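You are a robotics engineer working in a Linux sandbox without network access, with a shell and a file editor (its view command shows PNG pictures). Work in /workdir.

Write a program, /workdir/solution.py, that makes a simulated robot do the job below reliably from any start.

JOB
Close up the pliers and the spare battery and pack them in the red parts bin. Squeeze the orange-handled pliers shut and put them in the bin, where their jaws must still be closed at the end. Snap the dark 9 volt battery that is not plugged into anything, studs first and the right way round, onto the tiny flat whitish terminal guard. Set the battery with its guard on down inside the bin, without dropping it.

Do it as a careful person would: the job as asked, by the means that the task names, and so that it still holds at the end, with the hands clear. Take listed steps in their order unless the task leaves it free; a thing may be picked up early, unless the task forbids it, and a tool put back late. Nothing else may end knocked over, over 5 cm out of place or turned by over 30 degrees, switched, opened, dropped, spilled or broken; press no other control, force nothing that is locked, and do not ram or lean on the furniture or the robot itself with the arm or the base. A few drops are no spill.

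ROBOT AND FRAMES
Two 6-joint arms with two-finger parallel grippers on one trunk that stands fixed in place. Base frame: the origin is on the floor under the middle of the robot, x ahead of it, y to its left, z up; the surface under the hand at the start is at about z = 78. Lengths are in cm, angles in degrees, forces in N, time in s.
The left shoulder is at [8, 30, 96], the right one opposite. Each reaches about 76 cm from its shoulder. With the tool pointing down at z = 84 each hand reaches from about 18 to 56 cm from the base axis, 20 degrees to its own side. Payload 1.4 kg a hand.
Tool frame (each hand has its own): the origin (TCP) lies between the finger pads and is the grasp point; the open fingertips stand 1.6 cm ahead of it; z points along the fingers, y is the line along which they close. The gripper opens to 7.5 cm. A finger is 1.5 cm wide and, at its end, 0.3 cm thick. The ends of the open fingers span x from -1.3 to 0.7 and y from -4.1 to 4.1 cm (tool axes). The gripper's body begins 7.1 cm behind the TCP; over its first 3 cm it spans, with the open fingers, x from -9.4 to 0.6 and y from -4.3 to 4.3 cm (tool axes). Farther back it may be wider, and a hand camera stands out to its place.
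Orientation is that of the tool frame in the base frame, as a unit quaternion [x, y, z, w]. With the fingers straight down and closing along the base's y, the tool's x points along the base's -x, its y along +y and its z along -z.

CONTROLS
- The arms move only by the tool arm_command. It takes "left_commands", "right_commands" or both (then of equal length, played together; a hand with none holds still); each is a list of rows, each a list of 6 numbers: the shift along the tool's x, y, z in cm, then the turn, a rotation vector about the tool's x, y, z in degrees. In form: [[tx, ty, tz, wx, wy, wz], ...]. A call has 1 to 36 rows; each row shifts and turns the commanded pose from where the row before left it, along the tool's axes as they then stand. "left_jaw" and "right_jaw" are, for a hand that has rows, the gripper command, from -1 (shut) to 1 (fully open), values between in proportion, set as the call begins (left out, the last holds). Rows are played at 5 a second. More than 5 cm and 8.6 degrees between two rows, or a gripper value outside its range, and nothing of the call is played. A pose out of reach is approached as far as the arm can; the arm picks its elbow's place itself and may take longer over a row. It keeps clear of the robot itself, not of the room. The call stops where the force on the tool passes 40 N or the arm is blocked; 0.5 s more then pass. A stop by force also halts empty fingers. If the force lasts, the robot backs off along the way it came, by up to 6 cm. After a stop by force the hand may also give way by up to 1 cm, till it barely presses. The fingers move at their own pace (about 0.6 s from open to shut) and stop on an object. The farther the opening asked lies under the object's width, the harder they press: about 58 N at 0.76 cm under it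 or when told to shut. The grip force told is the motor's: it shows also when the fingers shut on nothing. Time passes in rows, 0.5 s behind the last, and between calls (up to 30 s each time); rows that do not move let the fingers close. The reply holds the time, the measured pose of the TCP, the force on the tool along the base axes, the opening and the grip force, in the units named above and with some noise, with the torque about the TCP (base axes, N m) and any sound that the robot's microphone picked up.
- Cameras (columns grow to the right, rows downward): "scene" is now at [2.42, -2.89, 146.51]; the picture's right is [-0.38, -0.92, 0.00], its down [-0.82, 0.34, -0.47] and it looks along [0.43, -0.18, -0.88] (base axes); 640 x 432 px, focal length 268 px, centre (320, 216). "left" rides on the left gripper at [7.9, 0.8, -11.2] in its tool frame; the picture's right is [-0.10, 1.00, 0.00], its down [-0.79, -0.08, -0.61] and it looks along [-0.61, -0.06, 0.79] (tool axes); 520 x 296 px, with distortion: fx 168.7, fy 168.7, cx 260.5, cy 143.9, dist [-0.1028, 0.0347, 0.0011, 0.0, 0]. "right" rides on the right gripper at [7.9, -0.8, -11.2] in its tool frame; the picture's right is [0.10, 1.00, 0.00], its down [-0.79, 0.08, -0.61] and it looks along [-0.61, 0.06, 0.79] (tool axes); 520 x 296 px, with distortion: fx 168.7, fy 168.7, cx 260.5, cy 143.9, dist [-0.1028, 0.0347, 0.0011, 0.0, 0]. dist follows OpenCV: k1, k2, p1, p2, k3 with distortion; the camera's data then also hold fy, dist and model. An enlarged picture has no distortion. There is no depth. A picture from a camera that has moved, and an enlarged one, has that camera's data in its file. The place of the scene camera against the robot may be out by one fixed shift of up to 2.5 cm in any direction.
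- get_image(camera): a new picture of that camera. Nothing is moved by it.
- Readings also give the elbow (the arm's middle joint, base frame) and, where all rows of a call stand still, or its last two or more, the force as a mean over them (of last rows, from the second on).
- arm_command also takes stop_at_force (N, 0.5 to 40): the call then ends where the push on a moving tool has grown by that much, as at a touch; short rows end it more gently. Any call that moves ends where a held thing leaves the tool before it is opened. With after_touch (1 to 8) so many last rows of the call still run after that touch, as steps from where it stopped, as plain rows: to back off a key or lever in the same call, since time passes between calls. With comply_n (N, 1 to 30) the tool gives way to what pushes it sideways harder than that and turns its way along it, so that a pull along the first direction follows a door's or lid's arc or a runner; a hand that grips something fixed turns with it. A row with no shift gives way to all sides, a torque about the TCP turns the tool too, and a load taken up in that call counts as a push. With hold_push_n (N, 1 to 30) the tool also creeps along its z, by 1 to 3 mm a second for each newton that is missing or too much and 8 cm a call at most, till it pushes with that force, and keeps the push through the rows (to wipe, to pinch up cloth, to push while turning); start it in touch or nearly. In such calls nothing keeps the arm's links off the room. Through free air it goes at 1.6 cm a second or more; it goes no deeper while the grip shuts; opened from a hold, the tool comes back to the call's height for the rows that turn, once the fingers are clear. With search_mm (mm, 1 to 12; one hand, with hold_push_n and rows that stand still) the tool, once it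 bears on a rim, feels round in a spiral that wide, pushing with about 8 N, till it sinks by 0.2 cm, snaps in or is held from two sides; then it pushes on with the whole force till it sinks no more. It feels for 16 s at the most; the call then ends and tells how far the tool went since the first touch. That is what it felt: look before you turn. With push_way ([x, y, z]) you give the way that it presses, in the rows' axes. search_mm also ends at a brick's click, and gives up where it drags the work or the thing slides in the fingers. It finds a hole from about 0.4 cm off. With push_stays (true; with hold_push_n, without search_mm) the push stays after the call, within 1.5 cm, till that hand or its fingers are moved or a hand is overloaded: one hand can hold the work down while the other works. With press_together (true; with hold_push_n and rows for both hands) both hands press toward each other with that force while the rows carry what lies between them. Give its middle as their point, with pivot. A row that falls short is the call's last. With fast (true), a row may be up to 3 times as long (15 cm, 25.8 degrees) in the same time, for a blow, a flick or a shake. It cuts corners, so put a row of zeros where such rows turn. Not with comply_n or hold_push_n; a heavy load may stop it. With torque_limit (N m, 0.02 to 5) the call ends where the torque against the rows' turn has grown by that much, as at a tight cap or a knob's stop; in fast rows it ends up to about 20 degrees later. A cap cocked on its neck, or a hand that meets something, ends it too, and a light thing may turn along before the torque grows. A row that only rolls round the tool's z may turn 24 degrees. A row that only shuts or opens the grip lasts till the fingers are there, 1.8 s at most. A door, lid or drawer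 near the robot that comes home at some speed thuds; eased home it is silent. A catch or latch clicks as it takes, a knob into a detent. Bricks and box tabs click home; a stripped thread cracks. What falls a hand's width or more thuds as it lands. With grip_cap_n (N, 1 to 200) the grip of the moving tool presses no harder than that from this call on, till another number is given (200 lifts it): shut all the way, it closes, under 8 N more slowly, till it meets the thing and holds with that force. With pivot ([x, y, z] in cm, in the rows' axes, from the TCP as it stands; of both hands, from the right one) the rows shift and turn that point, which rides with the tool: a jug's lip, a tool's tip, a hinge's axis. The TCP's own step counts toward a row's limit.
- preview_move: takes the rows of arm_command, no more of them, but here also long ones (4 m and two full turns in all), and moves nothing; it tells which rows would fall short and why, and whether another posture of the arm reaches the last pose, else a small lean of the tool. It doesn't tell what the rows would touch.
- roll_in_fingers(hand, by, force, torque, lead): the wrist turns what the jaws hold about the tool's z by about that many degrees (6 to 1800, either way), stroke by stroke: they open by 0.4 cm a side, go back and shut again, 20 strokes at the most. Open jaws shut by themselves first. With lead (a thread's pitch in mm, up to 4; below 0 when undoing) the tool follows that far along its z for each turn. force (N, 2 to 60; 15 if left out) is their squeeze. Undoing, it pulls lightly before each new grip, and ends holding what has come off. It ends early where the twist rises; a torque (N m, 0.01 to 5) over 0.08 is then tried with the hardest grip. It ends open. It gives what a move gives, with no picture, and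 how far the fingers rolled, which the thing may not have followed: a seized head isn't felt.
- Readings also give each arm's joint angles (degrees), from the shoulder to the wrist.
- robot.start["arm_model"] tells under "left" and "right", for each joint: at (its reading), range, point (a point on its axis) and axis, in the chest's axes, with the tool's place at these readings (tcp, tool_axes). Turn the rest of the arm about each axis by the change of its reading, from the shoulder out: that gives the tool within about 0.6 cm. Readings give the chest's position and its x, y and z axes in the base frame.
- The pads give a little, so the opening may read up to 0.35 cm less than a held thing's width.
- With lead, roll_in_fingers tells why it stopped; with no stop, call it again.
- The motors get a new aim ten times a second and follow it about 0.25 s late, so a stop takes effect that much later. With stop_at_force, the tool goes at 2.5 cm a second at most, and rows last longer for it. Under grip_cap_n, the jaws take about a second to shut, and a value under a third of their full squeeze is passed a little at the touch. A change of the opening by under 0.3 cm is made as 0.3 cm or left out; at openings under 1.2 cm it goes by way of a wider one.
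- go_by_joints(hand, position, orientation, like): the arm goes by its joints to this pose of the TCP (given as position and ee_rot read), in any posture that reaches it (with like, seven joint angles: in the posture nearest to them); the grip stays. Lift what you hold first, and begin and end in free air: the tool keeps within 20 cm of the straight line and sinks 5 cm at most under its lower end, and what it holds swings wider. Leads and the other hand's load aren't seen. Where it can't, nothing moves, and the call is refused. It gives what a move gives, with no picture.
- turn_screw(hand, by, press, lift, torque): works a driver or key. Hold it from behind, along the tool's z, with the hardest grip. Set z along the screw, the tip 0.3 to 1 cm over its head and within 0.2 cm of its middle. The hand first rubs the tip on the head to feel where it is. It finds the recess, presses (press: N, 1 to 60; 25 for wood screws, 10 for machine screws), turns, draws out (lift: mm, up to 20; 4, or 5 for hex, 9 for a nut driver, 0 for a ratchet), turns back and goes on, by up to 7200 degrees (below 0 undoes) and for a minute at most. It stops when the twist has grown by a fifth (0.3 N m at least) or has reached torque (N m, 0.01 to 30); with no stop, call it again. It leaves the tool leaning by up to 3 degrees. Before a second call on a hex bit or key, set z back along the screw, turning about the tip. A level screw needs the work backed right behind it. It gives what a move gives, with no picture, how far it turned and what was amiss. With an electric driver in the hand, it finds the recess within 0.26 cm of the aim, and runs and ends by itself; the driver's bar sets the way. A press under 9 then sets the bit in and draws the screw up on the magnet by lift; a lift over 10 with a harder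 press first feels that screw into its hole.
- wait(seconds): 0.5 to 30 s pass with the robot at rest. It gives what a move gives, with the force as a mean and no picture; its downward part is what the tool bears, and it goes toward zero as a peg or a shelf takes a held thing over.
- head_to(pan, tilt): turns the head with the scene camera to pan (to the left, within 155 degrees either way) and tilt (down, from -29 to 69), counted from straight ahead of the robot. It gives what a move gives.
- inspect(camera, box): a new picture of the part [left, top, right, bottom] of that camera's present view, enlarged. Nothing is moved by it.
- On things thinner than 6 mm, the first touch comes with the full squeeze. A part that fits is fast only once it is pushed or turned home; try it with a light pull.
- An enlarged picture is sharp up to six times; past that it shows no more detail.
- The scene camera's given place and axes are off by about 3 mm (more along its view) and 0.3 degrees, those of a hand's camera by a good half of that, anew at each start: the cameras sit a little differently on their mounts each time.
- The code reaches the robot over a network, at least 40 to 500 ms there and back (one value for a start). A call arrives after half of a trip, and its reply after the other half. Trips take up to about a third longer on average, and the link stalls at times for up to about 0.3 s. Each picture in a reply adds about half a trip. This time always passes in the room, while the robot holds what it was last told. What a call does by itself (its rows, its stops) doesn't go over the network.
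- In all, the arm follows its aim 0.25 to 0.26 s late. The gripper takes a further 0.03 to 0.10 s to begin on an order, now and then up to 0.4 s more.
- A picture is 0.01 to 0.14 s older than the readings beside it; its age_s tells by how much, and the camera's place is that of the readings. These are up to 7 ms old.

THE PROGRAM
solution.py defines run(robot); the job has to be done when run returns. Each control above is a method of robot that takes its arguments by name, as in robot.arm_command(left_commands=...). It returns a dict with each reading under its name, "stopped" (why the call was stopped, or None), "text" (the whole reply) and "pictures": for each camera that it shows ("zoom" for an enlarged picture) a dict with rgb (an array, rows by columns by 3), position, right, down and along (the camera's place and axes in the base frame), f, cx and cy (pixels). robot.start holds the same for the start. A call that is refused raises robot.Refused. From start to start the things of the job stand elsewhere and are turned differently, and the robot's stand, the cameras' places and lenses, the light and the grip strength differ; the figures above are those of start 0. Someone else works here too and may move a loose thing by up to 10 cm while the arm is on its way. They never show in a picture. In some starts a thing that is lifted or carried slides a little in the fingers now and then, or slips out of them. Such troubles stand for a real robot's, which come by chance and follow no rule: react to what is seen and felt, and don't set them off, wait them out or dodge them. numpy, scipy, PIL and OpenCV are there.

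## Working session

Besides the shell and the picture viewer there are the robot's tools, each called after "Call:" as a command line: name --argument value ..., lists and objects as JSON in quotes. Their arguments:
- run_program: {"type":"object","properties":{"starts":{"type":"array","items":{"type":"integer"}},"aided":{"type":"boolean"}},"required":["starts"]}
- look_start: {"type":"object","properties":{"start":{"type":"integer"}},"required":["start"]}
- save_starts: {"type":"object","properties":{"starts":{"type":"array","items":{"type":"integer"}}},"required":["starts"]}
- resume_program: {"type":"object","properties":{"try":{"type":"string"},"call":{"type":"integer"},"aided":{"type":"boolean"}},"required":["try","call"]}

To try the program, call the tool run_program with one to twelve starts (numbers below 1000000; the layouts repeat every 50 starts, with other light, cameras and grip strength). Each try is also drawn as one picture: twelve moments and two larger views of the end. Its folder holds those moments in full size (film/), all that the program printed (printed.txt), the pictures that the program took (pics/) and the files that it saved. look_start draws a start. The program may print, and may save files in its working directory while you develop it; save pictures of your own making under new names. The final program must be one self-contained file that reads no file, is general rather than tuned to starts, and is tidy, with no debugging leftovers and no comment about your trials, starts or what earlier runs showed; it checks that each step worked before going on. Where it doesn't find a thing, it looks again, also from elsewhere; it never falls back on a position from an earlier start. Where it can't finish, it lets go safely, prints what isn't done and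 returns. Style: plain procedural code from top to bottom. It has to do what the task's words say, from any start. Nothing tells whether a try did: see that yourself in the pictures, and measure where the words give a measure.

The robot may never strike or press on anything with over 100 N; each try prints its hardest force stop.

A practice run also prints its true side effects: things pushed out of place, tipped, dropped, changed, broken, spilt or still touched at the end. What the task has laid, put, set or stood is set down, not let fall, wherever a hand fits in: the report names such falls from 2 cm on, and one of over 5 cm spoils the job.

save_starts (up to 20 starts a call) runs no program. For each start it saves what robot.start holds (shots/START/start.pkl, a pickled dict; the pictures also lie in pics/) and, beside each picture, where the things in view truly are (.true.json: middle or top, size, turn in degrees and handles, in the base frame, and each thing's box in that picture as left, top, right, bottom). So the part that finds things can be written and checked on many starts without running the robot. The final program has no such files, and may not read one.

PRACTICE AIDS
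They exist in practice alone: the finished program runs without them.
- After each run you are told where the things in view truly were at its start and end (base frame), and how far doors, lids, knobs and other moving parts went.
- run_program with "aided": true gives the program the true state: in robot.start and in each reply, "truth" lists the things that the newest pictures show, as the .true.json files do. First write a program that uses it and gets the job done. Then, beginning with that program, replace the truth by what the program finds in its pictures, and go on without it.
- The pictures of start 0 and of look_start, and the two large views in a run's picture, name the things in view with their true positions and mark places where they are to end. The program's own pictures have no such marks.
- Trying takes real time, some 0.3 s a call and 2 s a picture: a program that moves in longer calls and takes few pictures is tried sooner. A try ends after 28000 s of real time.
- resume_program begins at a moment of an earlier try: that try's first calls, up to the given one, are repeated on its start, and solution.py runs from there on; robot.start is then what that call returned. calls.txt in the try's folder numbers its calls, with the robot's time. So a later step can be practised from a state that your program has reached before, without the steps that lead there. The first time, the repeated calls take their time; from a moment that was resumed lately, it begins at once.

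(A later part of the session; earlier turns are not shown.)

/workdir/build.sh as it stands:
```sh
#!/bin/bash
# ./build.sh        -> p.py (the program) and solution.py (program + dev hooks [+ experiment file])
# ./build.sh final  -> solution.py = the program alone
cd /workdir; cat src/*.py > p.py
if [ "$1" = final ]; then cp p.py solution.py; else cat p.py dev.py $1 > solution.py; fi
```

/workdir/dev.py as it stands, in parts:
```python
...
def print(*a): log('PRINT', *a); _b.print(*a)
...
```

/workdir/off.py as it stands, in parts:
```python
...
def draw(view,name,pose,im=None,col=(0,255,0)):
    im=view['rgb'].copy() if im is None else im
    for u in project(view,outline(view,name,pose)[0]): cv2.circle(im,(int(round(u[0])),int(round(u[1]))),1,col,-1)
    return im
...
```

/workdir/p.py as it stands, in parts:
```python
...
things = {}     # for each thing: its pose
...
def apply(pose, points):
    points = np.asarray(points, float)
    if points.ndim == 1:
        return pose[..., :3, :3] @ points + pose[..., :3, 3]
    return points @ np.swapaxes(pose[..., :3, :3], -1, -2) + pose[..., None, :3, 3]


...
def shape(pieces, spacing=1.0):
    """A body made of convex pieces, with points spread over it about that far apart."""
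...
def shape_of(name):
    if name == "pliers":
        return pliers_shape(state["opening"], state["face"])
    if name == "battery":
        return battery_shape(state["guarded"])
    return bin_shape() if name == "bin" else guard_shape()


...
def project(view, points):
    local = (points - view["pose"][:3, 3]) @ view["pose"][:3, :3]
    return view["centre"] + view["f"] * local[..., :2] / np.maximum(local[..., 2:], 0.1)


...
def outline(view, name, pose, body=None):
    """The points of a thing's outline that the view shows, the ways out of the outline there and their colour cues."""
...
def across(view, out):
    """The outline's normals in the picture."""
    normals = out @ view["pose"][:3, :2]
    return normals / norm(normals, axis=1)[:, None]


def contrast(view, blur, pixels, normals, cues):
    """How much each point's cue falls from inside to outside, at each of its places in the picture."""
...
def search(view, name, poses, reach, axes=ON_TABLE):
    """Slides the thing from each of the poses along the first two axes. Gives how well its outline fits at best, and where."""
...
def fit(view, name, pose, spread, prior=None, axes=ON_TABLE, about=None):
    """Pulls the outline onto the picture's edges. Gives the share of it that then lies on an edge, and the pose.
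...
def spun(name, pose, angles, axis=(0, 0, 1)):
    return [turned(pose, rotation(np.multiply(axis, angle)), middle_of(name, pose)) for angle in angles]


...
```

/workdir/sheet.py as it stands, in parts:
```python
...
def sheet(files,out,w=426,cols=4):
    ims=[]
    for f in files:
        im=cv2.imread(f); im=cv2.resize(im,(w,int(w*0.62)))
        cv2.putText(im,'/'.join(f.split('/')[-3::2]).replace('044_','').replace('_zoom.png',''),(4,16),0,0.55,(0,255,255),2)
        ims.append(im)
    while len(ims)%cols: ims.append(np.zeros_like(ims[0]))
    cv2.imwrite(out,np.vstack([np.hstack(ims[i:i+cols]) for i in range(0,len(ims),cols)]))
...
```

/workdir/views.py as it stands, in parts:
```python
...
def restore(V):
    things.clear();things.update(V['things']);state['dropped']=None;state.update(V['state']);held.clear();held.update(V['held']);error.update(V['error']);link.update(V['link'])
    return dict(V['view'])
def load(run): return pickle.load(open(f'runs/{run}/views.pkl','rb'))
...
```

View /tmp/s41.png

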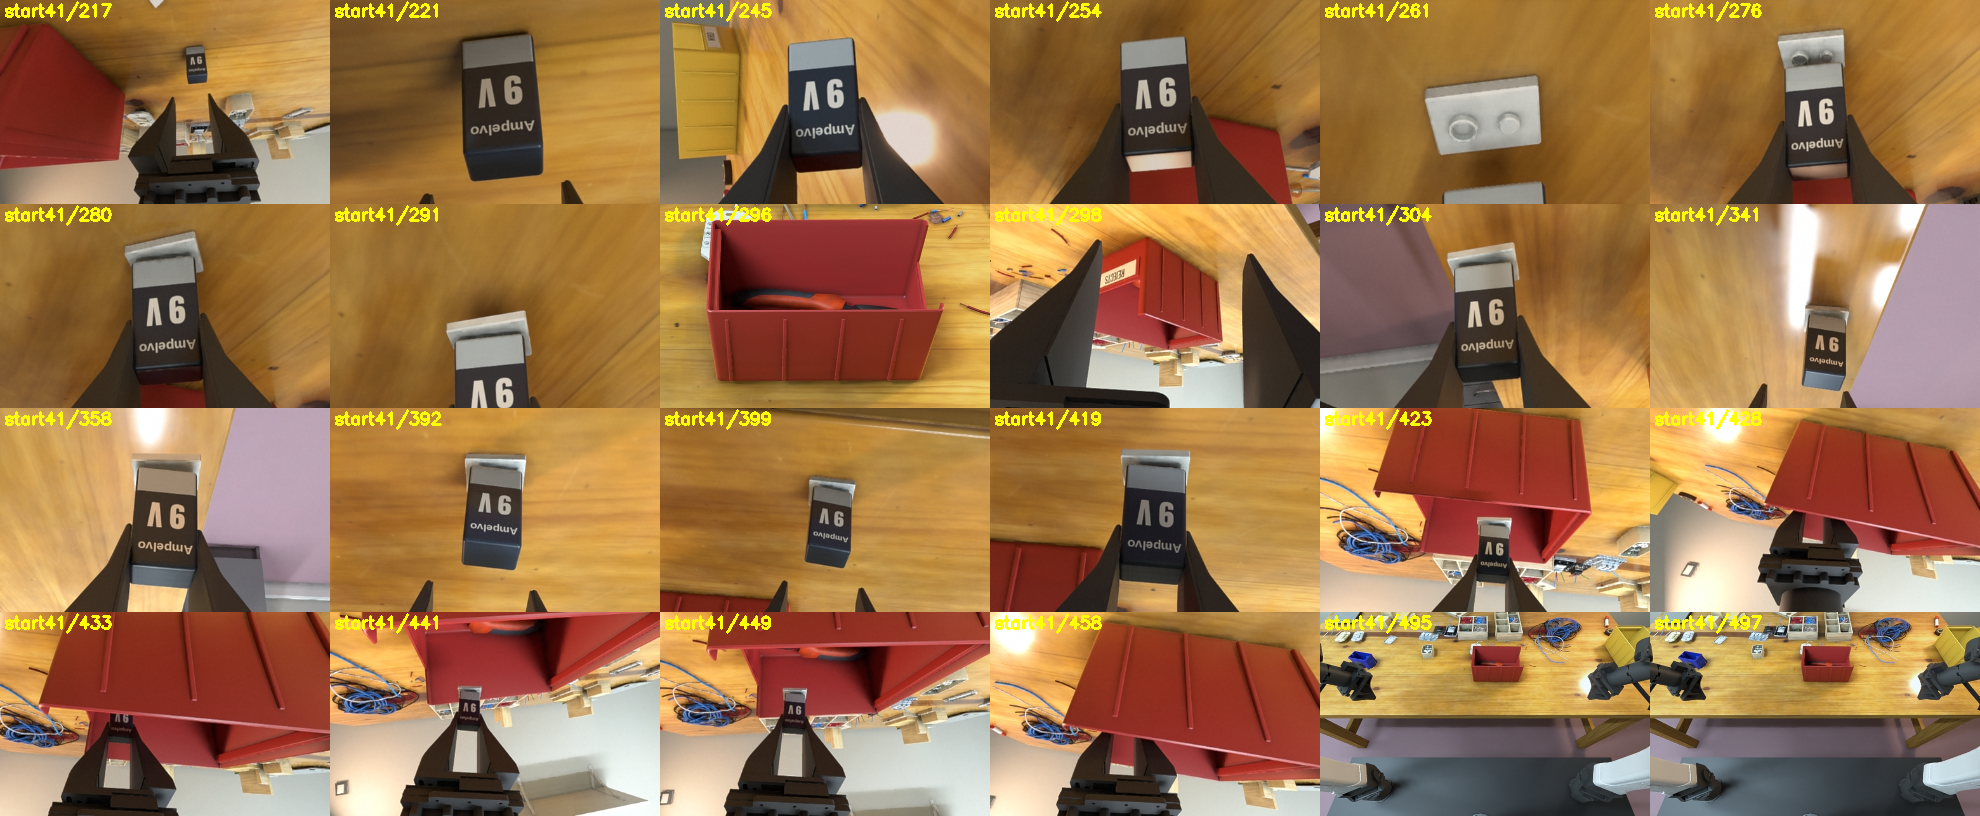

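View /tmp/s43.png

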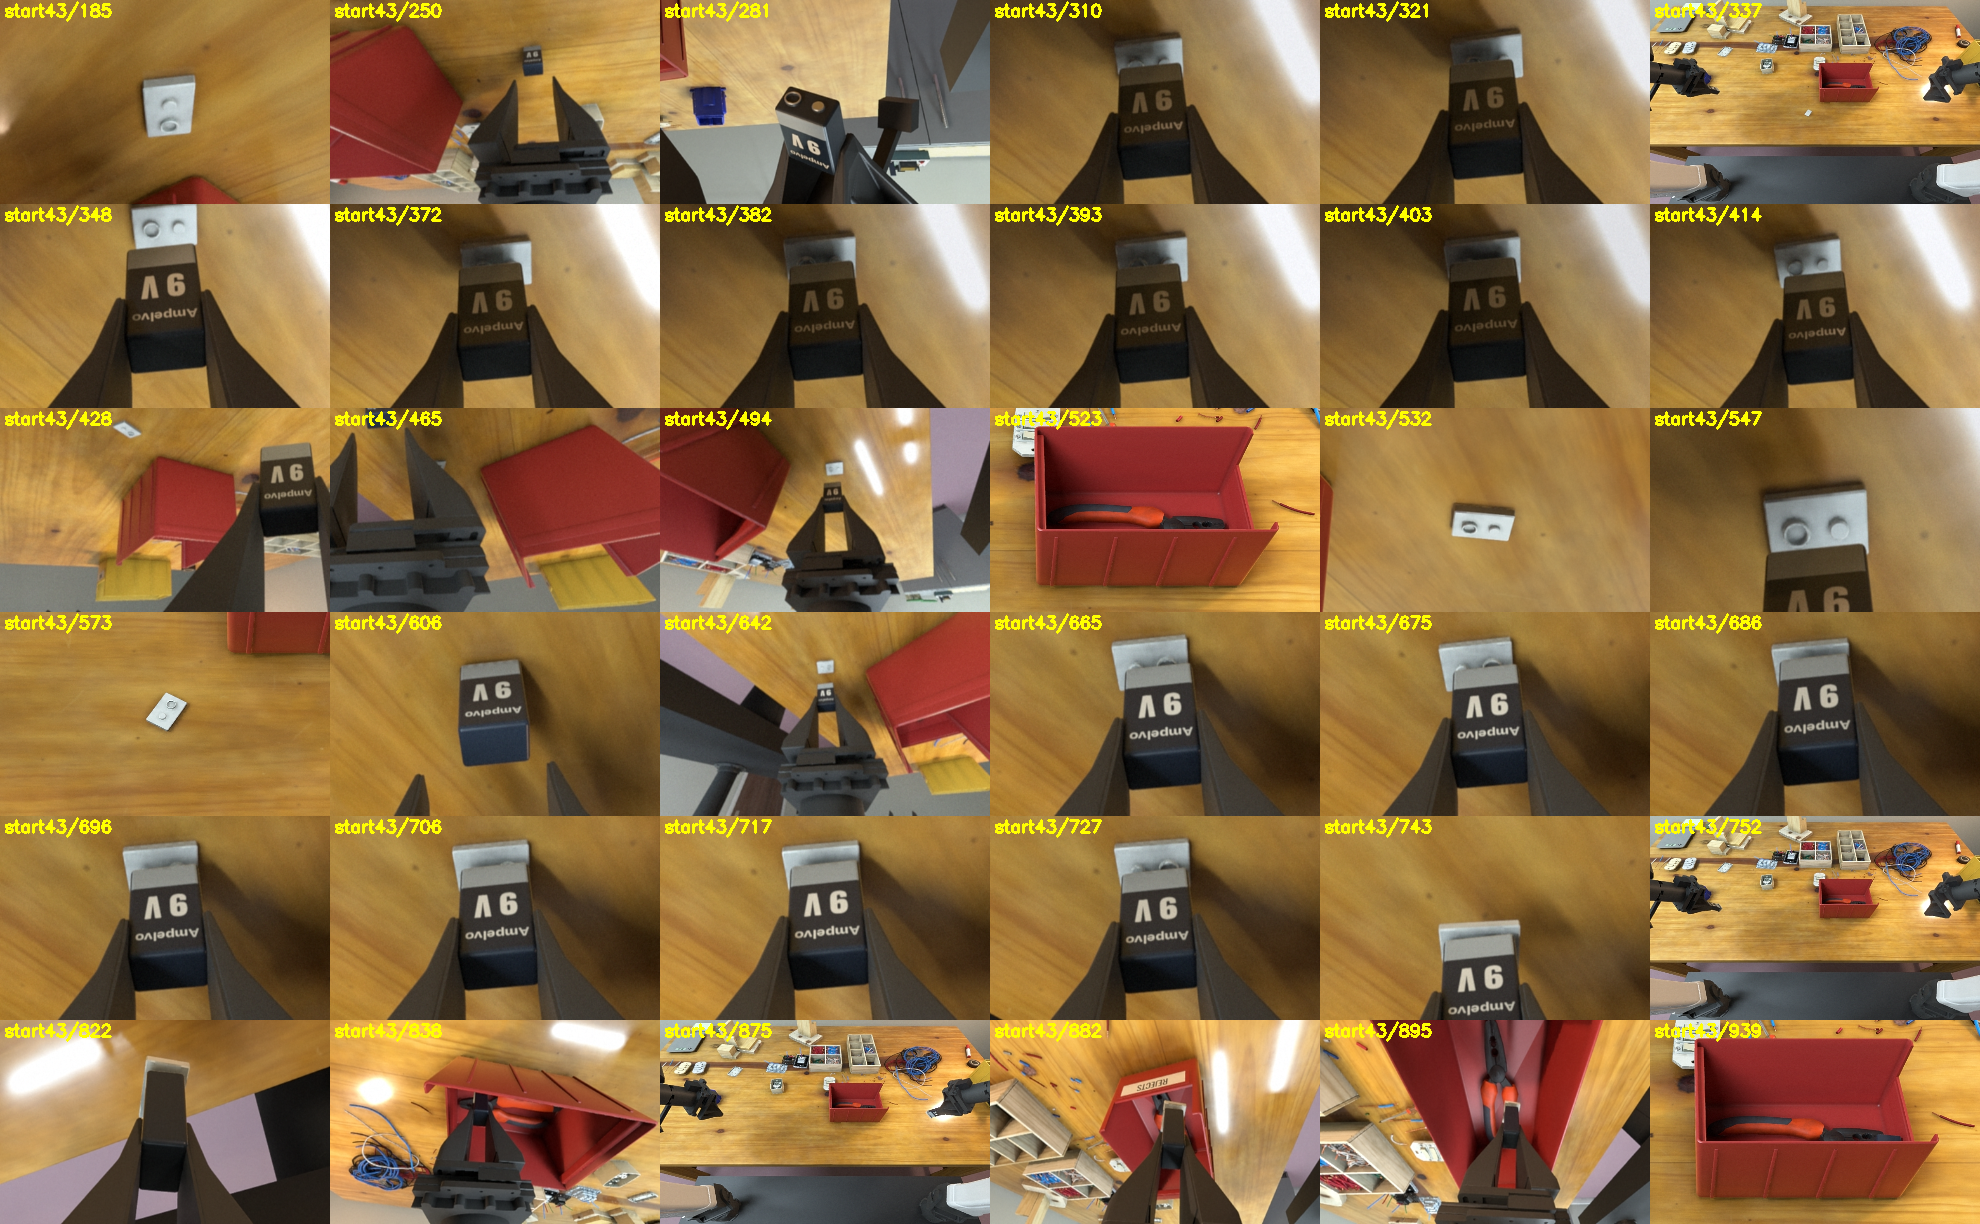

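```bash
cd /workdir && ls runs/044_start43/pics/ | grep zoom.png | tr '\n' ' ' | sed 's/_zoom.png//g' | cut -c1-1100; echo; cat runs/044_start43/pics/414_zoom.json | head -c 900; echo; cat dev.py | head -120; cat views.py | head -40
```

```text
008 009 010 011 012 014 015 016 017 027 031 050 063 064 067 084 087 089 092 094 095 100 104 109 114 123 158 159 160 161 162 163 165 166 169 170 171 172 176 184 185 191 213 215 244 250 251 256 273 280 281 290 291 292 297 310 312 315 317 319 321 323 325 335 336 337 338 339 340 341 348 349 350 355 370 372 374 376 378 380 382 384 387 389 391 393 395 397 399 401 403 406 408 410 412 414 424 425 426 427 428 429 430 434 460 465 466 470 486 493 494 495 499 513 522 523 524 525 530 531 532 537 542 543 544 547 561 570 571 572 573 574 575 576 580 606 616 620 634 641 642 643 648 661 663 665 667 669 671 673 675 677 680 682 684 686 688 690 692 694 696 698 700 702 704 706 708 711 713 715 717 719 721 723 725 727 729 731 733 742 743 748 749 750 751 752 757 784 800 803 822 829 832 834 836 838 839 843 847 850 875 876 877 878 879 882 884 886 887 891 895 899 903 905 938 939 940 941 942 943 944 945 946 947 951 952 953 954 955 956 957 958 959 966 967 968 969 970 971 976 

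{"position": [32.74, -4.13, 94.44], "right": [-0.8075, 0.5709, 0.1485], "down": [0.4857, 0.5007, 0.7166], "along": [0.3347, 0.6507, -0.6816], "f": 603.0, "cx": 258.0, "cy": 251.3, "age_s": 0.038}


# ================================================================ development hooks
import pickle as _pickle, time as _time, copy as _copy, builtins as _b, traceback as _tb
np.set_printoptions(precision=2, suppress=True, linewidth=190)
_LOG = open('log.txt', 'w'); _T = {}; _N = [0]; _C = {}
_NAMES = {'bin': 'red parts bin', 'battery': 'spare 9 volt battery', 'guard': 'battery terminal guard', 'pliers': 'orange combination pliers'}
def log(*a): _b.print(f"[{link.get('clock', 0):.0f}]", *a, file=_LOG, flush=True)
def print(*a): log('PRINT', *a); _b.print(*a)
def _yaw(X): return float(np.degrees(np.arctan2(X[1, 0], X[0, 0])))
def _d(X): return f"{X[:3, 3]} y{_yaw(X):.1f} t{np.degrees(np.arccos(np.clip(X[2, 2], -1, 1))):.1f}"
def _tr(n):
    t = _T.get(_NAMES[n], {}); s = f"{t.get('centre')} y{t.get('yaw')} t{t.get('tilt')}"
    if n == 'pliers' and 'pliers handle' in _T: s += f" pivot {_T['pliers handle'].get('pivot')} open {_T['pliers handle'].get('now')}"
    return s
class _Robot:
    def __init__(s, r): s.r = r; s.start = r.start; s.Refused = r.Refused; s.see(r.start)
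    def see(s, reply):
        for t in reply.get('truth', []): _T[t['name']] = t
        return reply
    def __getattr__(s, k):
        def call(**kw):
            t = _time.time(); r = s.see(getattr(s.r, k)(**kw)); _N[0] += 1
            _C.setdefault(k, []).append(_time.time() - t)
            odd = [l for l in r.get('text', '').split('\n') if not l.startswith(('left_', 'right_', 'clock', 'chest', 'head pan', 'truth')) and 'joints allow' not in l and 'stops so far' not in l and k != 'inspect']
            if odd: log('  text', _N[0], ' | '.join(odd)[:300])
            if r.get('stopped') or r.get('heard'): log('  !!', k, _N[0], r.get('stopped'), r.get('heard'))
            return r
        return call
_views = []
def _snapshot(view, tag):
    _views.append({'tag': tag, 'view': {k: v for k, v in view.items() if isinstance(k, str)}, 'things': _copy.deepcopy(things), 'state': {k: v for k, v in state.items() if k != 'free'},
                   'held': _copy.deepcopy(held), 'error': _copy.deepcopy(error), 'T': _copy.deepcopy({k: v for k, v in _T.items() if k in _NAMES.values() or k == 'pliers handle'}),
                   'link': {k: v for k, v in link.items() if k not in ('robot', 'pictures', 'truth', 'arm_model')}, 'call': _N[0]})
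_picture = picture
def picture(camera, points, margin=0.0):
    v = _picture(camera, points, margin); _snapshot(v, camera); v['n'] = len(_views) - 1
    return v
_fit = fit
def fit(view, name, pose, spread, prior=None, axes=ON_TABLE, about=None):
    share, out = _fit(view, name, pose, spread, prior, axes, about)
    if 'n' in view: _views[view['n']].setdefault('fits', []).append((name, share, out, state['opening'], state['guarded']))
    if view['camera'] != 'scene': log(f"   fit #{view.get('n')} {view['camera']} {name} {share:.2f} moved {difference(pose, out)[0]} {difference(pose, out)[1]}")
    return share, out
def _wrap(name, after=None, before=None):
    f = globals()[name]
    def g(*a, **k):
        if before: log(name, before(*a, **k))
        r = f(*a, **k)
        if after: log(name, '->', after(r, *a, **k))
        return r
    globals()[name] = g
_err = lambda h: f"err {error[h][0]} {rotation_vector(error[h][1])}"
_wrap('look_out', lambda r, *a: f"{r[0]} {tool(r[0])[:3, 3]} shown {r[1].sum():.0f}")
_wrap('find', lambda r, v, n, l: f"{n} {_d(things[n]) if n in things else None} share {max([f[1] for f in _views[-1].get('fits', [])[-3 if n == 'pliers' else -1:]] or [0]):.2f} open {state['opening']} head {state['head error']:.2f} TRUE {_tr(n)}")
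_wrap('sight_bin', lambda r, h, *a: f"{h} {r} {_err(h)}")
_wrap('look', lambda r, h, n, *a, **k: f"{h} {n} {_d(things[n])} {_err(h)} TRUE {_tr(n)}")
_wrap('check_grip', lambda r: f"slid {r:.2f} gap {held['gap']} in tool {held['pose'][:3, 3]} now {_d(things[held['name']])} TRUE {_tr(held['name'])}")
_wrap('route', lambda r, h, g: f"{h} to {g[:3, 3]} q {joints(h, g)[0][0].round()} least {r[1]:.2f} top {r[0][:, 2, 3].max():.0f} call {_N[0]}")
_wrap('lower', lambda r, h, g, *a, **k: f"{h} height {r:.2f} off {difference(g, tool(h))[0]} {difference(g, tool(h))[1]} F {link[h + '_contact_force']}")
_wrap('set_gap', lambda r, h, g, *a, **k: f"{h} {g:.1f}: {gap_of(h)} force {link[h + '_gripper_force']}")
_wrap('choose', lambda r, n, *a, **k: f"{n} {r[0]} width {r[2]} grip z {r[1][:3, 2]} goal {_d(r[3])} final {r[4]}")
_wrap('misfit', lambda r, h: f"h {h:.2f} off {r[0][:2]} yaw {r[1][2]:.1f} F {link[held['hand'] + '_contact_force']} TRUE {_tr('battery')} {_tr('guard')}")
_wrap('press', lambda r, *a: f"{state['guarded']}")
_wrap('check_guard', lambda r: f"{state['guarded']} {[(f[0], round(f[1], 2)) for f in _views[-1]['fits']]}")
_play = play
def play(hand, way):
    try: _play(hand, way)
    finally:
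        if _V[0]: log(f"     c {tool(hand)[:3, 3]} r {difference(_V[1], tool(hand))[1]} F {link[hand + '_contact_force']} gap {gap_of(hand)} strain {strain(hand)} ")
_V = [0, None]
def _verbose(name):
    f = globals()[name]
    def g(h, goal, *a, **k):
        _V[:] = 1, goal if goal.ndim == 2 else tool(h); log(name, 'goal', _V[1][:3, 3])
        try: return f(h, goal, *a, **k)
        finally: _V[0] = 0
    globals()[name] = g
_verbose('press'); _verbose('lower')
_run = globals().get('run')
def run(robot):
    t0 = _time.time()
    try: (globals().get('experiment') or _run)(_Robot(robot))
    except Exception: log(_tb.format_exc()); _b.print(_tb.format_exc())
    finally:
        log('END calls', _N[0], 'real', round(_time.time() - t0), 'cpu', round(_time.process_time()), {k: (len(v), round(float(np.mean(v)), 2)) for k, v in _C.items()})
        for n in _NAMES: log('  truth', n, _tr(n))
        _pickle.dump(_views, open('views.pkl', 'wb'))
def resume(robot, run, call):
    V = [v for v in _pickle.load(open(f'/workdir/runs/{run}/views.pkl', 'rb')) if v['call'] <= call][-1]
    link['robot'] = robot; note(robot.start); note(robot.wait(seconds=0.5))
    things.update(V['things']); state.update(V['state']); held.update(V['held']); error.update(V['error']); note({})
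    for hand in SIDE:
        aim[hand] = wanted[hand] = reading(hand)
        cameras[hand] = dict(as_view(robot.get_image(camera=hand)["pictures"][hand], inv(reading(hand))), camera=hand)
    cameras["scene"] = dict(as_view(robot.get_image(camera="scene")["pictures"]["scene"], np.eye(4)), camera="scene")
    map_free_table(picture("scene", GRID.reshape(-1, 3)))
"""python3 views.py run cols width [indices]  -> v/a.png with the last fit of each picture drawn"""
from off import *
def restore(V):
    things.clear();things.update(V['things']);state['dropped']=None;state.update(V['state']);held.clear();held.update(V['held']);error.update(V['error']);link.update(V['link'])
    return dict(V['view'])
def load(run): return pickle.load(open(f'runs/{run}/views.pkl','rb'))
if __name__=='__main__':
    ims=[]
    for run in sys.argv[1].split(','):
      Vs=load(run)
      for i in [int(a) for a in sys.argv[4:]] or range(len(Vs)):
        if i>=len(Vs):continue
        V=Vs[i];v=restore(V);im=v['rgb'].copy();tag=f"{run[-2:]}#{i} {V['tag']}"
        if V.get('fits'):
            n,sh,X,state['opening'],state['guarded']=max(V['fits'],key=lambda f:f[1]);draw(v,n,X,im);tag+=f" {n} {sh:.2f}"
        cv2.putText(im,tag,(4,22),0,0.7,(0,255,255),2);ims.append(im)
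    sheet(ims,int(sys.argv[2]),int(sys.argv[3]))
```

```bash
cd /workdir && grep -n -B12 "cannot be seen under" runs/042_start69/log.txt | cut -c1-200; grep -l "cannot be seen under" runs/*/printed.txt; cat off.py | head -30; ./build.sh
```

```text
198-[224] misfit -> h 0.47 off [-0.09  0.05] yaw -0.0 F [0.1, -0.1, 1.3] TRUE [34.7, 15.7, 81.3] y-22.0 t2 [34.7, 15.8, 78.3] y-22.0 t0
199-[227]    fit #50 left battery 0.82 moved [ 0.01  0.02 -0.01] [ 0.05 -0.04  0.  ]
200-[227]    fit #50 left guard 0.60 moved [-0.02  0.01  0.  ] [0.   0.   0.14]
201-[227] misfit -> h 0.39 off [-0.08  0.05] yaw 0.2 F [2.4, -3.1, -0.9] TRUE [34.7, 15.7, 81.2] y-22.0 t2 [34.7, 15.8, 78.3] y-22.0 t0
202-[229]    fit #51 left battery 0.85 moved [-0.   -0.03  0.  ] [ 0.01 -0.   -0.01]
203-[229]    fit #51 left guard 0.68 moved [-0.01  0.03  0.  ] [ 0.01  0.   -0.22]
204-[229] misfit -> h 0.62 off [-0.34  0.07] yaw -0.1 F [1.4, -1.9, 1.5] TRUE [34.9, 15.7, 81.5] y-22.0 t2 [34.7, 15.8, 78.3] y-22.0 t0
205-[232]    fit #52 left battery 0.86 moved [ 0.01 -0.01  0.02] [ 0.05 -0.06 -0.06]
206-[232]    fit #52 left guard 0.64 moved [-0.04 -0.01  0.  ] [ 0.    0.   -0.04]
207-[232] misfit -> h 0.58 off [-0.28  0.12] yaw 0.2 F [-1.0, -0.9, 1.3] TRUE [34.9, 15.6, 81.4] y-23.0 t2 [34.7, 15.8, 78.3] y-22.0 t0
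208-[233]    fit #53 left battery 0.83 moved [-0.04  0.02 -0.01] [ 0.08 -0.07 -0.07]
209-[233]    fit #53 left guard 0.48 moved [-0.    0.02  0.  ] [0.   0.   0.51]
210:[233] PRINT Trouble: the guard cannot be seen under the battery.
runs/019_start0/printed.txt
runs/025_start39/printed.txt
runs/031_start11/printed.txt
runs/031_start13/printed.txt
runs/042_start69/printed.txt
runs/044_start43/printed.txt
"""offline helpers"""
import json,time,pickle,sys
import p
from p import *
np.set_printoptions(precision=1,suppress=True,linewidth=190)
NAMES={'bin':'red parts bin','battery':'spare 9 volt battery','guard':'battery terminal guard'}
def truth_of(T):
    fl=lambda c,y:frame([c[0],c[1],78],turn('z',y))
    W={n:fl(T[k]['centre'],T[k]['yaw']) for n,k in NAMES.items() if k in T}
    if 'pliers handle' in T:W['pliers']=fl(T['pliers handle']['pivot'],T['orange combination pliers']['yaw']+15)
    return W
def truth(s):
    T={}
    for c in ('scene','left','right'):
        for t in json.load(open(f'shots/{s}/pics/000_{c}.true.json'))['things']: T[t['name']]=t
    return truth_of(T)
def reset():
    things.clear();held.clear();state.update({'opening':30,'face':1,'guarded':False,'head error':0.,'troubles':0,'dropped':None})
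    for h in SIDE: error[h]=(np.zeros(3),np.eye(3))
def yaw(X): return np.degrees(np.arctan2(X[1,0],X[0,0]))
def draw(view,name,pose,im=None,col=(0,255,0)):
    im=view['rgb'].copy() if im is None else im
    for u in project(view,outline(view,name,pose)[0]): cv2.circle(im,(int(round(u[0])),int(round(u[1]))),1,col,-1)
    return im
def sheet(ims,cols,w=320,out='v/a.png'):
    ims=[cv2.resize(i,(w,int(w*0.62)),interpolation=cv2.INTER_AREA) for i in ims];ims+=[ims[0]*0]*(-len(ims)%cols)
    cv2.imwrite(out,np.vstack([np.hstack(ims[i:i+cols]) for i in range(0,len(ims),cols)])[...,::-1])
class Crop:
    def __init__(s,pics):s.pics=pics
    def inspect(s,camera,box):
```

Call:
run_program --starts '[43,49]' --aided true

```text
start 43: the program ran to its end; ended at 734 s after 609 calls; force stops 0; side effects: none; picture: runs/045_start43/film.png
truly, at the start (base frame, cm): pliers handle middle [23.9, -22.8, 78.9], turned to 30.0 degrees (shut 0.0, open 30.0); orange combination pliers middle [29.0, -24.9, 78.9], turned -106.0 degrees; battery terminal guard middle [37.2, 1.5, 78.3], turned -36.0 degrees; short red wire middle [54.5, -31.6, 78.2], turned -116.0 degrees; spare 9 volt battery middle [48.0, 15.0, 80.3], turned -90.0 degrees; red parts bin middle [50.0, -12.0, 84.2], turned 0.0 degrees; cream surface socket middle [64.9, 25.8, 80.0], turned -84.0 degrees; light blue cable middle [67.6, -40.9, 78.8]; clear-handled screwdriver middle [68.4, -10.5, 78.8], turned 17.0 degrees; tall blue housing middle [56.5, 58.5, 81.2], turned -104.0 degrees; white cable middle [70.4, -45.0, 79.2]; single-stripped blue lead middle [71.2, -8.0, 78.2], turned 179.0 degrees; white switch third rocker middle [65.0, -0.8, 80.4], turned to 7.0 degrees (shut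 -7.0, open 7.0); white switch second rocker middle [66.9, -0.9, 80.4], turned to 7.0 degrees (shut -7.0, open 7.0); white triple switch middle [66.9, -0.9, 79.2], turned -93.0 degrees; white switch first rocker middle [68.9, -1.0, 80.4], turned to -7.0 degrees (shut -7.0, open 7.0)
truly, at the end (base frame, cm): pliers handle middle [48.2, -10.3, 79.3], turned to 0.0 degrees (shut 0.0, open 30.0); orange combination pliers middle [50.8, -12.2, 79.3], turned -86.0 degrees; battery terminal guard middle [46.4, -18.8, 78.7], turned 86.0 degrees; spare 9 volt battery middle [46.4, -18.8, 81.1], turned 87.0 degrees; short red wire middle [54.5, -31.6, 78.2], turned -116.0 degrees; red parts bin middle [50.0, -12.0, 84.2], turned 0.0 degrees; tall blue housing middle [56.5, 58.5, 81.2], turned -104.0 degrees; light blue cable middle [67.6, -40.9, 78.8]; cream surface socket middle [64.9, 25.8, 80.0], turned -84.0 degrees; white cable middle [70.4, -45.0, 79.2]; clear-handled screwdriver middle [68.4, -10.5, 78.8], turned 17.0 degrees
truly, parts that move: pliers handle turns from 0 (shut) to 30 (open) degrees: 30 at the start, -0 to 30 on the way, 0 at the end; white switch third rocker turns from -7 (shut) to 7 (open) degrees: 7 at the start, 7 to 7 on the way, 7 at the end; white switch second rocker turns from -7 (shut) to 7 (open) degrees: 7 at the start, 7 to 7 on the way, 7 at the end; white switch first rocker turns from -7 (shut) to 7 (open) degrees: -7 at the start, -7 to -7 on the way, -7 at the end
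Trouble: the guard cannot be seen under the battery.
Trouble: the guard cannot be seen under the battery.
Done.

start 49: the program ran to its end; ended at 455 s after 424 calls; force stops 0; side effects: none; picture: runs/045_start49/film.png
truly, at the start (base frame, cm): pliers handle middle [34.2, -28.5, 78.9], turned to 30.0 degrees (shut 0.0, open 30.0); orange combination pliers middle [35.9, -33.7, 78.9], turned -156.0 degrees; battery terminal guard middle [43.6, 13.2, 78.3], turned -167.0 degrees; short red wire middle [54.5, -31.6, 78.2], turned -116.0 degrees; spare 9 volt battery middle [48.0, 15.0, 80.3], turned -90.0 degrees; red parts bin middle [50.0, -12.0, 84.2], turned 0.0 degrees; cream surface socket middle [64.9, 25.8, 80.0], turned -84.0 degrees; light blue cable middle [67.6, -40.9, 78.8]; clear-handled screwdriver middle [68.4, -10.5, 78.8], turned 17.0 degrees; tall blue housing middle [56.5, 58.5, 81.2], turned -104.0 degrees; white cable middle [70.4, -45.0, 79.2]; single-stripped blue lead middle [71.2, -8.0, 78.2], turned 179.0 degrees; white switch third rocker middle [65.0, -0.8, 80.4], turned to 7.0 degrees (shut -7.0, open 7.0); dark blue cable middle [75.2, -46.0, 78.3]; white switch second rocker middle [66.9, -0.9, 80.4], turned to 7.0 degrees (shut -7.0, open 7.0); white triple switch middle [66.9, -0.9, 79.2], turned -93.0 degrees
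truly, at the end (base frame, cm): pliers handle middle [48.5, -10.2, 79.3], turned to -0.0 degrees (shut 0.0, open 30.0); orange combination pliers middle [51.2, -12.0, 79.3], turned -85.0 degrees; battery terminal guard middle [45.2, -14.2, 78.7], turned 97.0 degrees; short red wire middle [54.5, -31.6, 78.2], turned -116.0 degrees; spare 9 volt battery middle [45.2, -14.2, 81.1], turned 93.0 degrees; red parts bin middle [50.0, -12.0, 84.2], turned 0.0 degrees; tall blue housing middle [56.5, 58.5, 81.2], turned -104.0 degrees; cream surface socket middle [64.9, 25.8, 80.0], turned -84.0 degrees; light blue cable middle [67.6, -40.9, 78.8]; white cable middle [70.4, -45.0, 79.2]; clear-handled screwdriver middle [68.4, -10.5, 78.8], turned 17.0 degrees
truly, parts that move: pliers handle turns from 0 (shut) to 30 (open) degrees: 30 at the start, -0 to 30 on the way, -0 at the end; white switch third rocker turns from -7 (shut) to 7 (open) degrees: 7 at the start, 7 to 7 on the way, 7 at the end; white switch second rocker turns from -7 (shut) to 7 (open) degrees: 7 at the start, 7 to 7 on the way, 7 at the end; white switch first rocker turns from -7 (shut) to 7 (open) degrees: -7 at the start, -7 to -7 on the way, -7 at the end
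Done.
```

```bash
cd /workdir && grep -E "fit #.* guard|misfit|PRINT|press ->" runs/045_start43/log.txt | cut -c1-170 | head -70
```

```text
[214]    fit #41 left guard 0.92 moved [ 0.03  0.06 -0.03] [0.05 0.06 4.91]
[217]    fit #42 left guard 0.92 moved [ 0.03 -0.07 -0.03] [0.04 0.09 0.21]
[236]    fit #43 left guard 0.73 moved [0.1  0.02 0.03] [ 0.18 -0.15 -0.1 ]
[241]    fit #44 left guard 0.69 moved [ 0.04 -0.   -0.09] [0.03 0.09 0.  ]
[267]    fit #45 left guard 0.92 moved [-0.05  0.09  0.05] [ 0.01  0.08 -0.15]
[324]    fit #54 left guard 0.83 moved [-0.02  0.04  0.01] [-0.01  0.    5.15]
[329]    fit #55 left guard 0.73 moved [ 0.01  0.03 -0.02] [-0.01 -0.01 -0.18]
[342]    fit #56 left guard 0.59 moved [ 0.05 -0.    0.  ] [ 0.   -0.01  0.68]
[342] misfit -> h 0.80 off [ 0.84 -0.03] yaw 1.7 F [0.4, -1.1, 0.5] TRUE [36.0, 4.3, 81.7] y-31.0 t3 [36.7, 4.4, 78.3] y-30.0 t0
[345]    fit #57 left guard 0.58 moved [-0.02  0.06  0.  ] [ 0.  -0.  -0.5]
[345] misfit -> h 0.88 off [-0.36  0.08] yaw -0.8 F [-2.8, 1.3, 1.2] TRUE [37.0, 4.2, 81.8] y-29.0 t2 [36.7, 4.4, 78.3] y-30.0 t0
[347]    fit #58 left guard 0.39 moved [ 0.01 -0.03  0.  ] [ 0.    0.   -5.19]
[347] PRINT Trouble: the guard cannot be seen under the battery.
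[371]    fit #68 left guard 0.74 moved [ 0.14 -0.02 -0.06] [ 0.   0.  -0.1]
[374]    fit #69 left guard 0.68 moved [-0.    0.04 -0.01] [-0.01 -0.01  0.45]
[386]    fit #70 left guard 0.61 moved [-0.    0.06  0.  ] [-0.   -0.    0.47]
[386] misfit -> h 0.97 off [0.17 0.37] yaw 0.9 F [-1.9, 1.1, 1.2] TRUE [36.6, 4.2, 81.8] y-30.0 t1 [36.6, 4.4, 78.3] y-30.0 t0
[388]    fit #71 left guard 0.57 moved [-0.01  0.07  0.  ] [ 0.    0.   -0.42]
[388] misfit -> h 0.61 off [-0.29 -0.07] yaw -0.5 F [-0.6, 0.0, 1.7] TRUE [36.9, 4.5, 81.5] y-29.0 t1 [36.6, 4.4, 78.3] y-30.0 t0
[391]    fit #72 left guard 0.62 moved [-0.01  0.04  0.  ] [ 0.    0.   -0.34]
[391] misfit -> h 0.44 off [-0.3   0.11] yaw -0.6 F [0.0, -0.6, 3.7] TRUE [36.9, 4.3, 81.4] y-30.0 t1 [36.6, 4.4, 78.3] y-30.0 t0
[394]    fit #73 left guard 0.56 moved [0.01 0.12 0.  ] [0.  0.  0.4]
[394] misfit -> h 0.54 off [-0.04  0.19] yaw 0.6 F [0.0, -0.8, 1.4] TRUE [36.7, 4.2, 81.4] y-30.0 t1 [36.6, 4.4, 78.3] y-30.0 t0
[397]    fit #74 left guard 0.64 moved [-0.02  0.05  0.  ] [-0.   -0.   -0.12]
[397] misfit -> h 0.60 off [0.02 0.4 ] yaw -0.1 F [0.3, -1.8, 2.7] TRUE [36.7, 4.2, 81.5] y-30.0 t1 [36.6, 4.4, 78.3] y-30.0 t0
[399]    fit #75 left guard 0.56 moved [0.   0.04 0.  ] [-0.   -0.   -0.16]
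[399] misfit -> h 0.42 off [-0.21 -0.16] yaw -0.4 F [-0.4, -0.2, 0.8] TRUE [36.8, 4.5, 81.3] y-30.0 t1 [36.6, 4.4, 78.3] y-30.0 t0
[402]    fit #76 left guard 0.60 moved [-0.01  0.04  0.  ] [0.   0.   0.09]
[402] misfit -> h 0.66 off [-0.19  0.12] yaw 0.2 F [-1.2, -0.5, 0.4] TRUE [36.8, 4.3, 81.5] y-30.0 t1 [36.6, 4.4, 78.3] y-30.0 t0
[404]    fit #77 left guard 0.47 moved [-0.03  0.    0.  ] [-0.   -0.    0.39]
[404] PRINT Trouble: the guard cannot be seen under the battery.
[493]    fit #92 left guard 1.00 moved [0.  0.2 0.2] [0.03 0.   3.25]
[496]    fit #93 left guard 0.87 moved [-0.03 -0.06 -0.08] [0.07 0.01 0.31]
[508]    fit #94 left guard 0.76 moved [0.01 0.01 0.  ] [-0.    0.    0.03]
[508] misfit -> h 1.00 off [-0.15 -0.39] yaw 0.8 F [3.3, -2.7, 1.3] TRUE [36.5, 4.7, 81.8] y-31.0 t1 [36.4, 4.4, 78.3] y-30.0 t0
[510]    fit #95 left guard 0.86 moved [-0.05  0.    0.  ] [-0.    0.   -0.34]
[510] misfit -> h 0.45 off [-0.08  0.1 ] yaw -0.3 F [-3.9, 1.1, 1.0] TRUE [36.4, 4.3, 81.4] y-30.0 t1 [36.4, 4.4, 78.3] y-30.0 t0
[512]    fit #96 left guard 0.73 moved [-0.01 -0.02  0.  ] [-0.   -0.    0.33]
[512] misfit -> h 0.00 off [ 0.04 -0.09] yaw -0.1 F [-1.9, -0.2, 2.0] TRUE [36.3, 4.4, 80.9] y-30.0 t1 [36.3, 4.4, 78.3] y-30.0 t0
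[520] press -> True
[525]    fit #98 left guard 0.15 moved [ 0.   -0.08  0.03] [0.   0.   3.22]
[525]    fit #98 left guard 0.83 moved [0.07 0.05 0.09] [ 0.04 -0.02 -0.26]
[734] PRINT Done.
```

```bash
cd /workdir && python3 views.py 045_start43 3 640 56 57 58 75 77 95 && python3 - <<'EOF'
from views import *
Vs=load('045_start43')
for i in (56,57,58,75,77,95):
    V=Vs[i];v=restore(V);n,sh,X,_,_=[f for f in V['fits'] if f[0]=='guard'][-1]
    pts,out,cues=outline(v,'guard',X);nr=across(v,out);tr=np.linspace(-4,4,17)
    f=contrast(v,1.2,project(v,pts)[:,None]+nr[:,None]*tr[:,None],nr,cues).max(1)
    print(i,round(sh,2),len(pts),'median rgb',np.median(v['rgb'].reshape(-1,3),0),{int(c):(int((cues==c).sum()),np.percentile(f[cues==c],[10,30,50,90]).round(3).tolist()) for c in np.unique(cues)})
EOF
```

```text
56 0.59 133 median rgb [160. 123.  64.] {0: (80, [0.015, 0.025, 0.052, 0.167]), 6: (53, [0.047, 0.068, 0.117, 0.2])}
57 0.58 142 median rgb [158. 120.  62.] {0: (85, [0.023, 0.033, 0.048, 0.18]), 6: (57, [0.063, 0.088, 0.205, 0.301])}
58 0.39 115 median rgb [142. 108.  55.] {0: (70, [0.016, 0.024, 0.034, 0.145]), 6: (45, [0.025, 0.052, 0.067, 0.211])}
75 0.56 133 median rgb [142. 108.  56.] {0: (80, [0.018, 0.025, 0.043, 0.157]), 6: (53, [0.063, 0.083, 0.173, 0.27])}
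77 0.47 120 median rgb [138. 104.  54.] {0: (73, [0.02, 0.026, 0.037, 0.145]), 6: (47, [0.042, 0.052, 0.062, 0.239])}
95 0.86 120 median rgb [142. 109.  51.] {0: (73, [0.076, 0.102, 0.111, 0.195]), 6: (47, [0.128, 0.155, 0.188, 0.316])}
```

View /workdir/v/a.png

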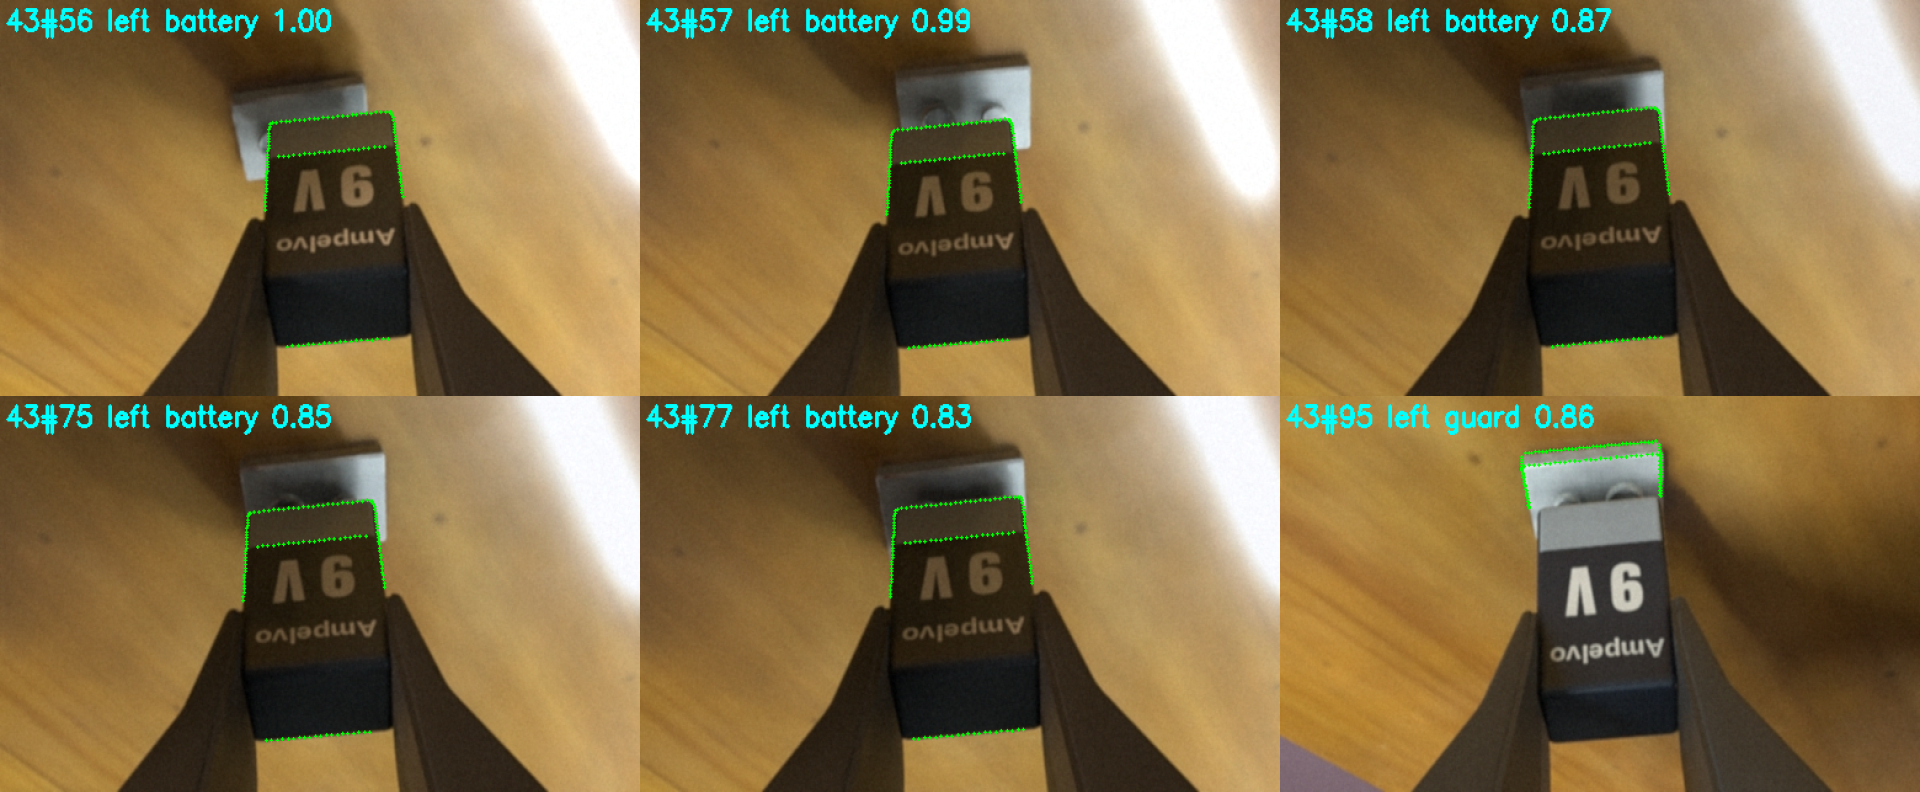

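```bash
cd /workdir && for f in $(grep -l "cannot be seen under" runs/*/log.txt); do echo $f $(grep -B1 "cannot be seen under" $f | grep -o "guard [01]\.[0-9]*"); done; python3 - <<'EOF'
from views import *
import glob,re,os
rng=np.random.default_rng(0)
ims=[];good=[];absent=[]
for d in sorted(glob.glob('runs/04[25]_*'))+sorted(glob.glob('runs/031_start1[13]')):
    if not os.path.exists(d+'/views.pkl'): continue
    for i,V in enumerate(load(d[5:])):
        F=V.get('fits',[])
        if [f[0] for f in F]==['battery','guard']:
            v=restore(V);things['battery']=F[0][2];sh,X=F[1][1:3];good.append(sh)
            if sh<0.52:
                im=draw(v,'guard',X);cv2.putText(im,f"{d[5:]} #{i} {sh:.2f}",(4,22),0,0.7,(0,255,255),2);ims.append(im)
            if rng.random()<0.3:
                # the guard painted out with blurred table
                m=np.zeros(v['rgb'].shape[:2],'u1');cv2.fillConvexPoly(m,cv2.convexHull(project(v,apply(X,shape_of('guard')['points'])).astype('i4')),1)
                m=cv2.dilate(m,np.ones((13,13)))
                b=np.zeros_like(m);cv2.fillConvexPoly(b,cv2.convexHull(project(v,apply(F[0][2],shape_of('battery')['pieces'][0]['corners'])).astype('i4')),1)
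                w=dict(V['view']);w['rgb']=np.where((b>0)[...,None],v['rgb'],cv2.inpaint(np.ascontiguousarray(v['rgb']),m|cv2.dilate(b,np.ones((9,9))),5,cv2.INPAINT_TELEA))
                g=search(w,'guard',spun('guard',X,(-10,-5,0,5,10)),0.8)[1]
                absent.append(fit(w,'guard',g,(1,1,0.01,0.1,0.1,10))[0])
print(len(good),np.percentile(good,[0,2,5,10,50]).round(2).tolist())
print(len(absent),np.percentile(absent,[50,90,98,100]).round(2).tolist())
sheet(ims,3,520)
EOF
```

```text
runs/019_start0/log.txt
runs/020_start23/log.txt guard 0.23 guard 0.38 guard 0.48
runs/020_start39/log.txt guard 0.49 guard 0.42 guard 0.49
runs/022_start22/log.txt guard 0.30
runs/025_start39/log.txt
runs/031_start11/log.txt guard 0.36
runs/031_start13/log.txt guard 0.48
runs/042_start69/log.txt guard 0.48
runs/045_start43/log.txt guard 0.39 guard 0.47
185 [0.36, 0.48, 0.59, 0.63, 0.79]
49 [0.0, 0.15, 0.27, 0.4]
```

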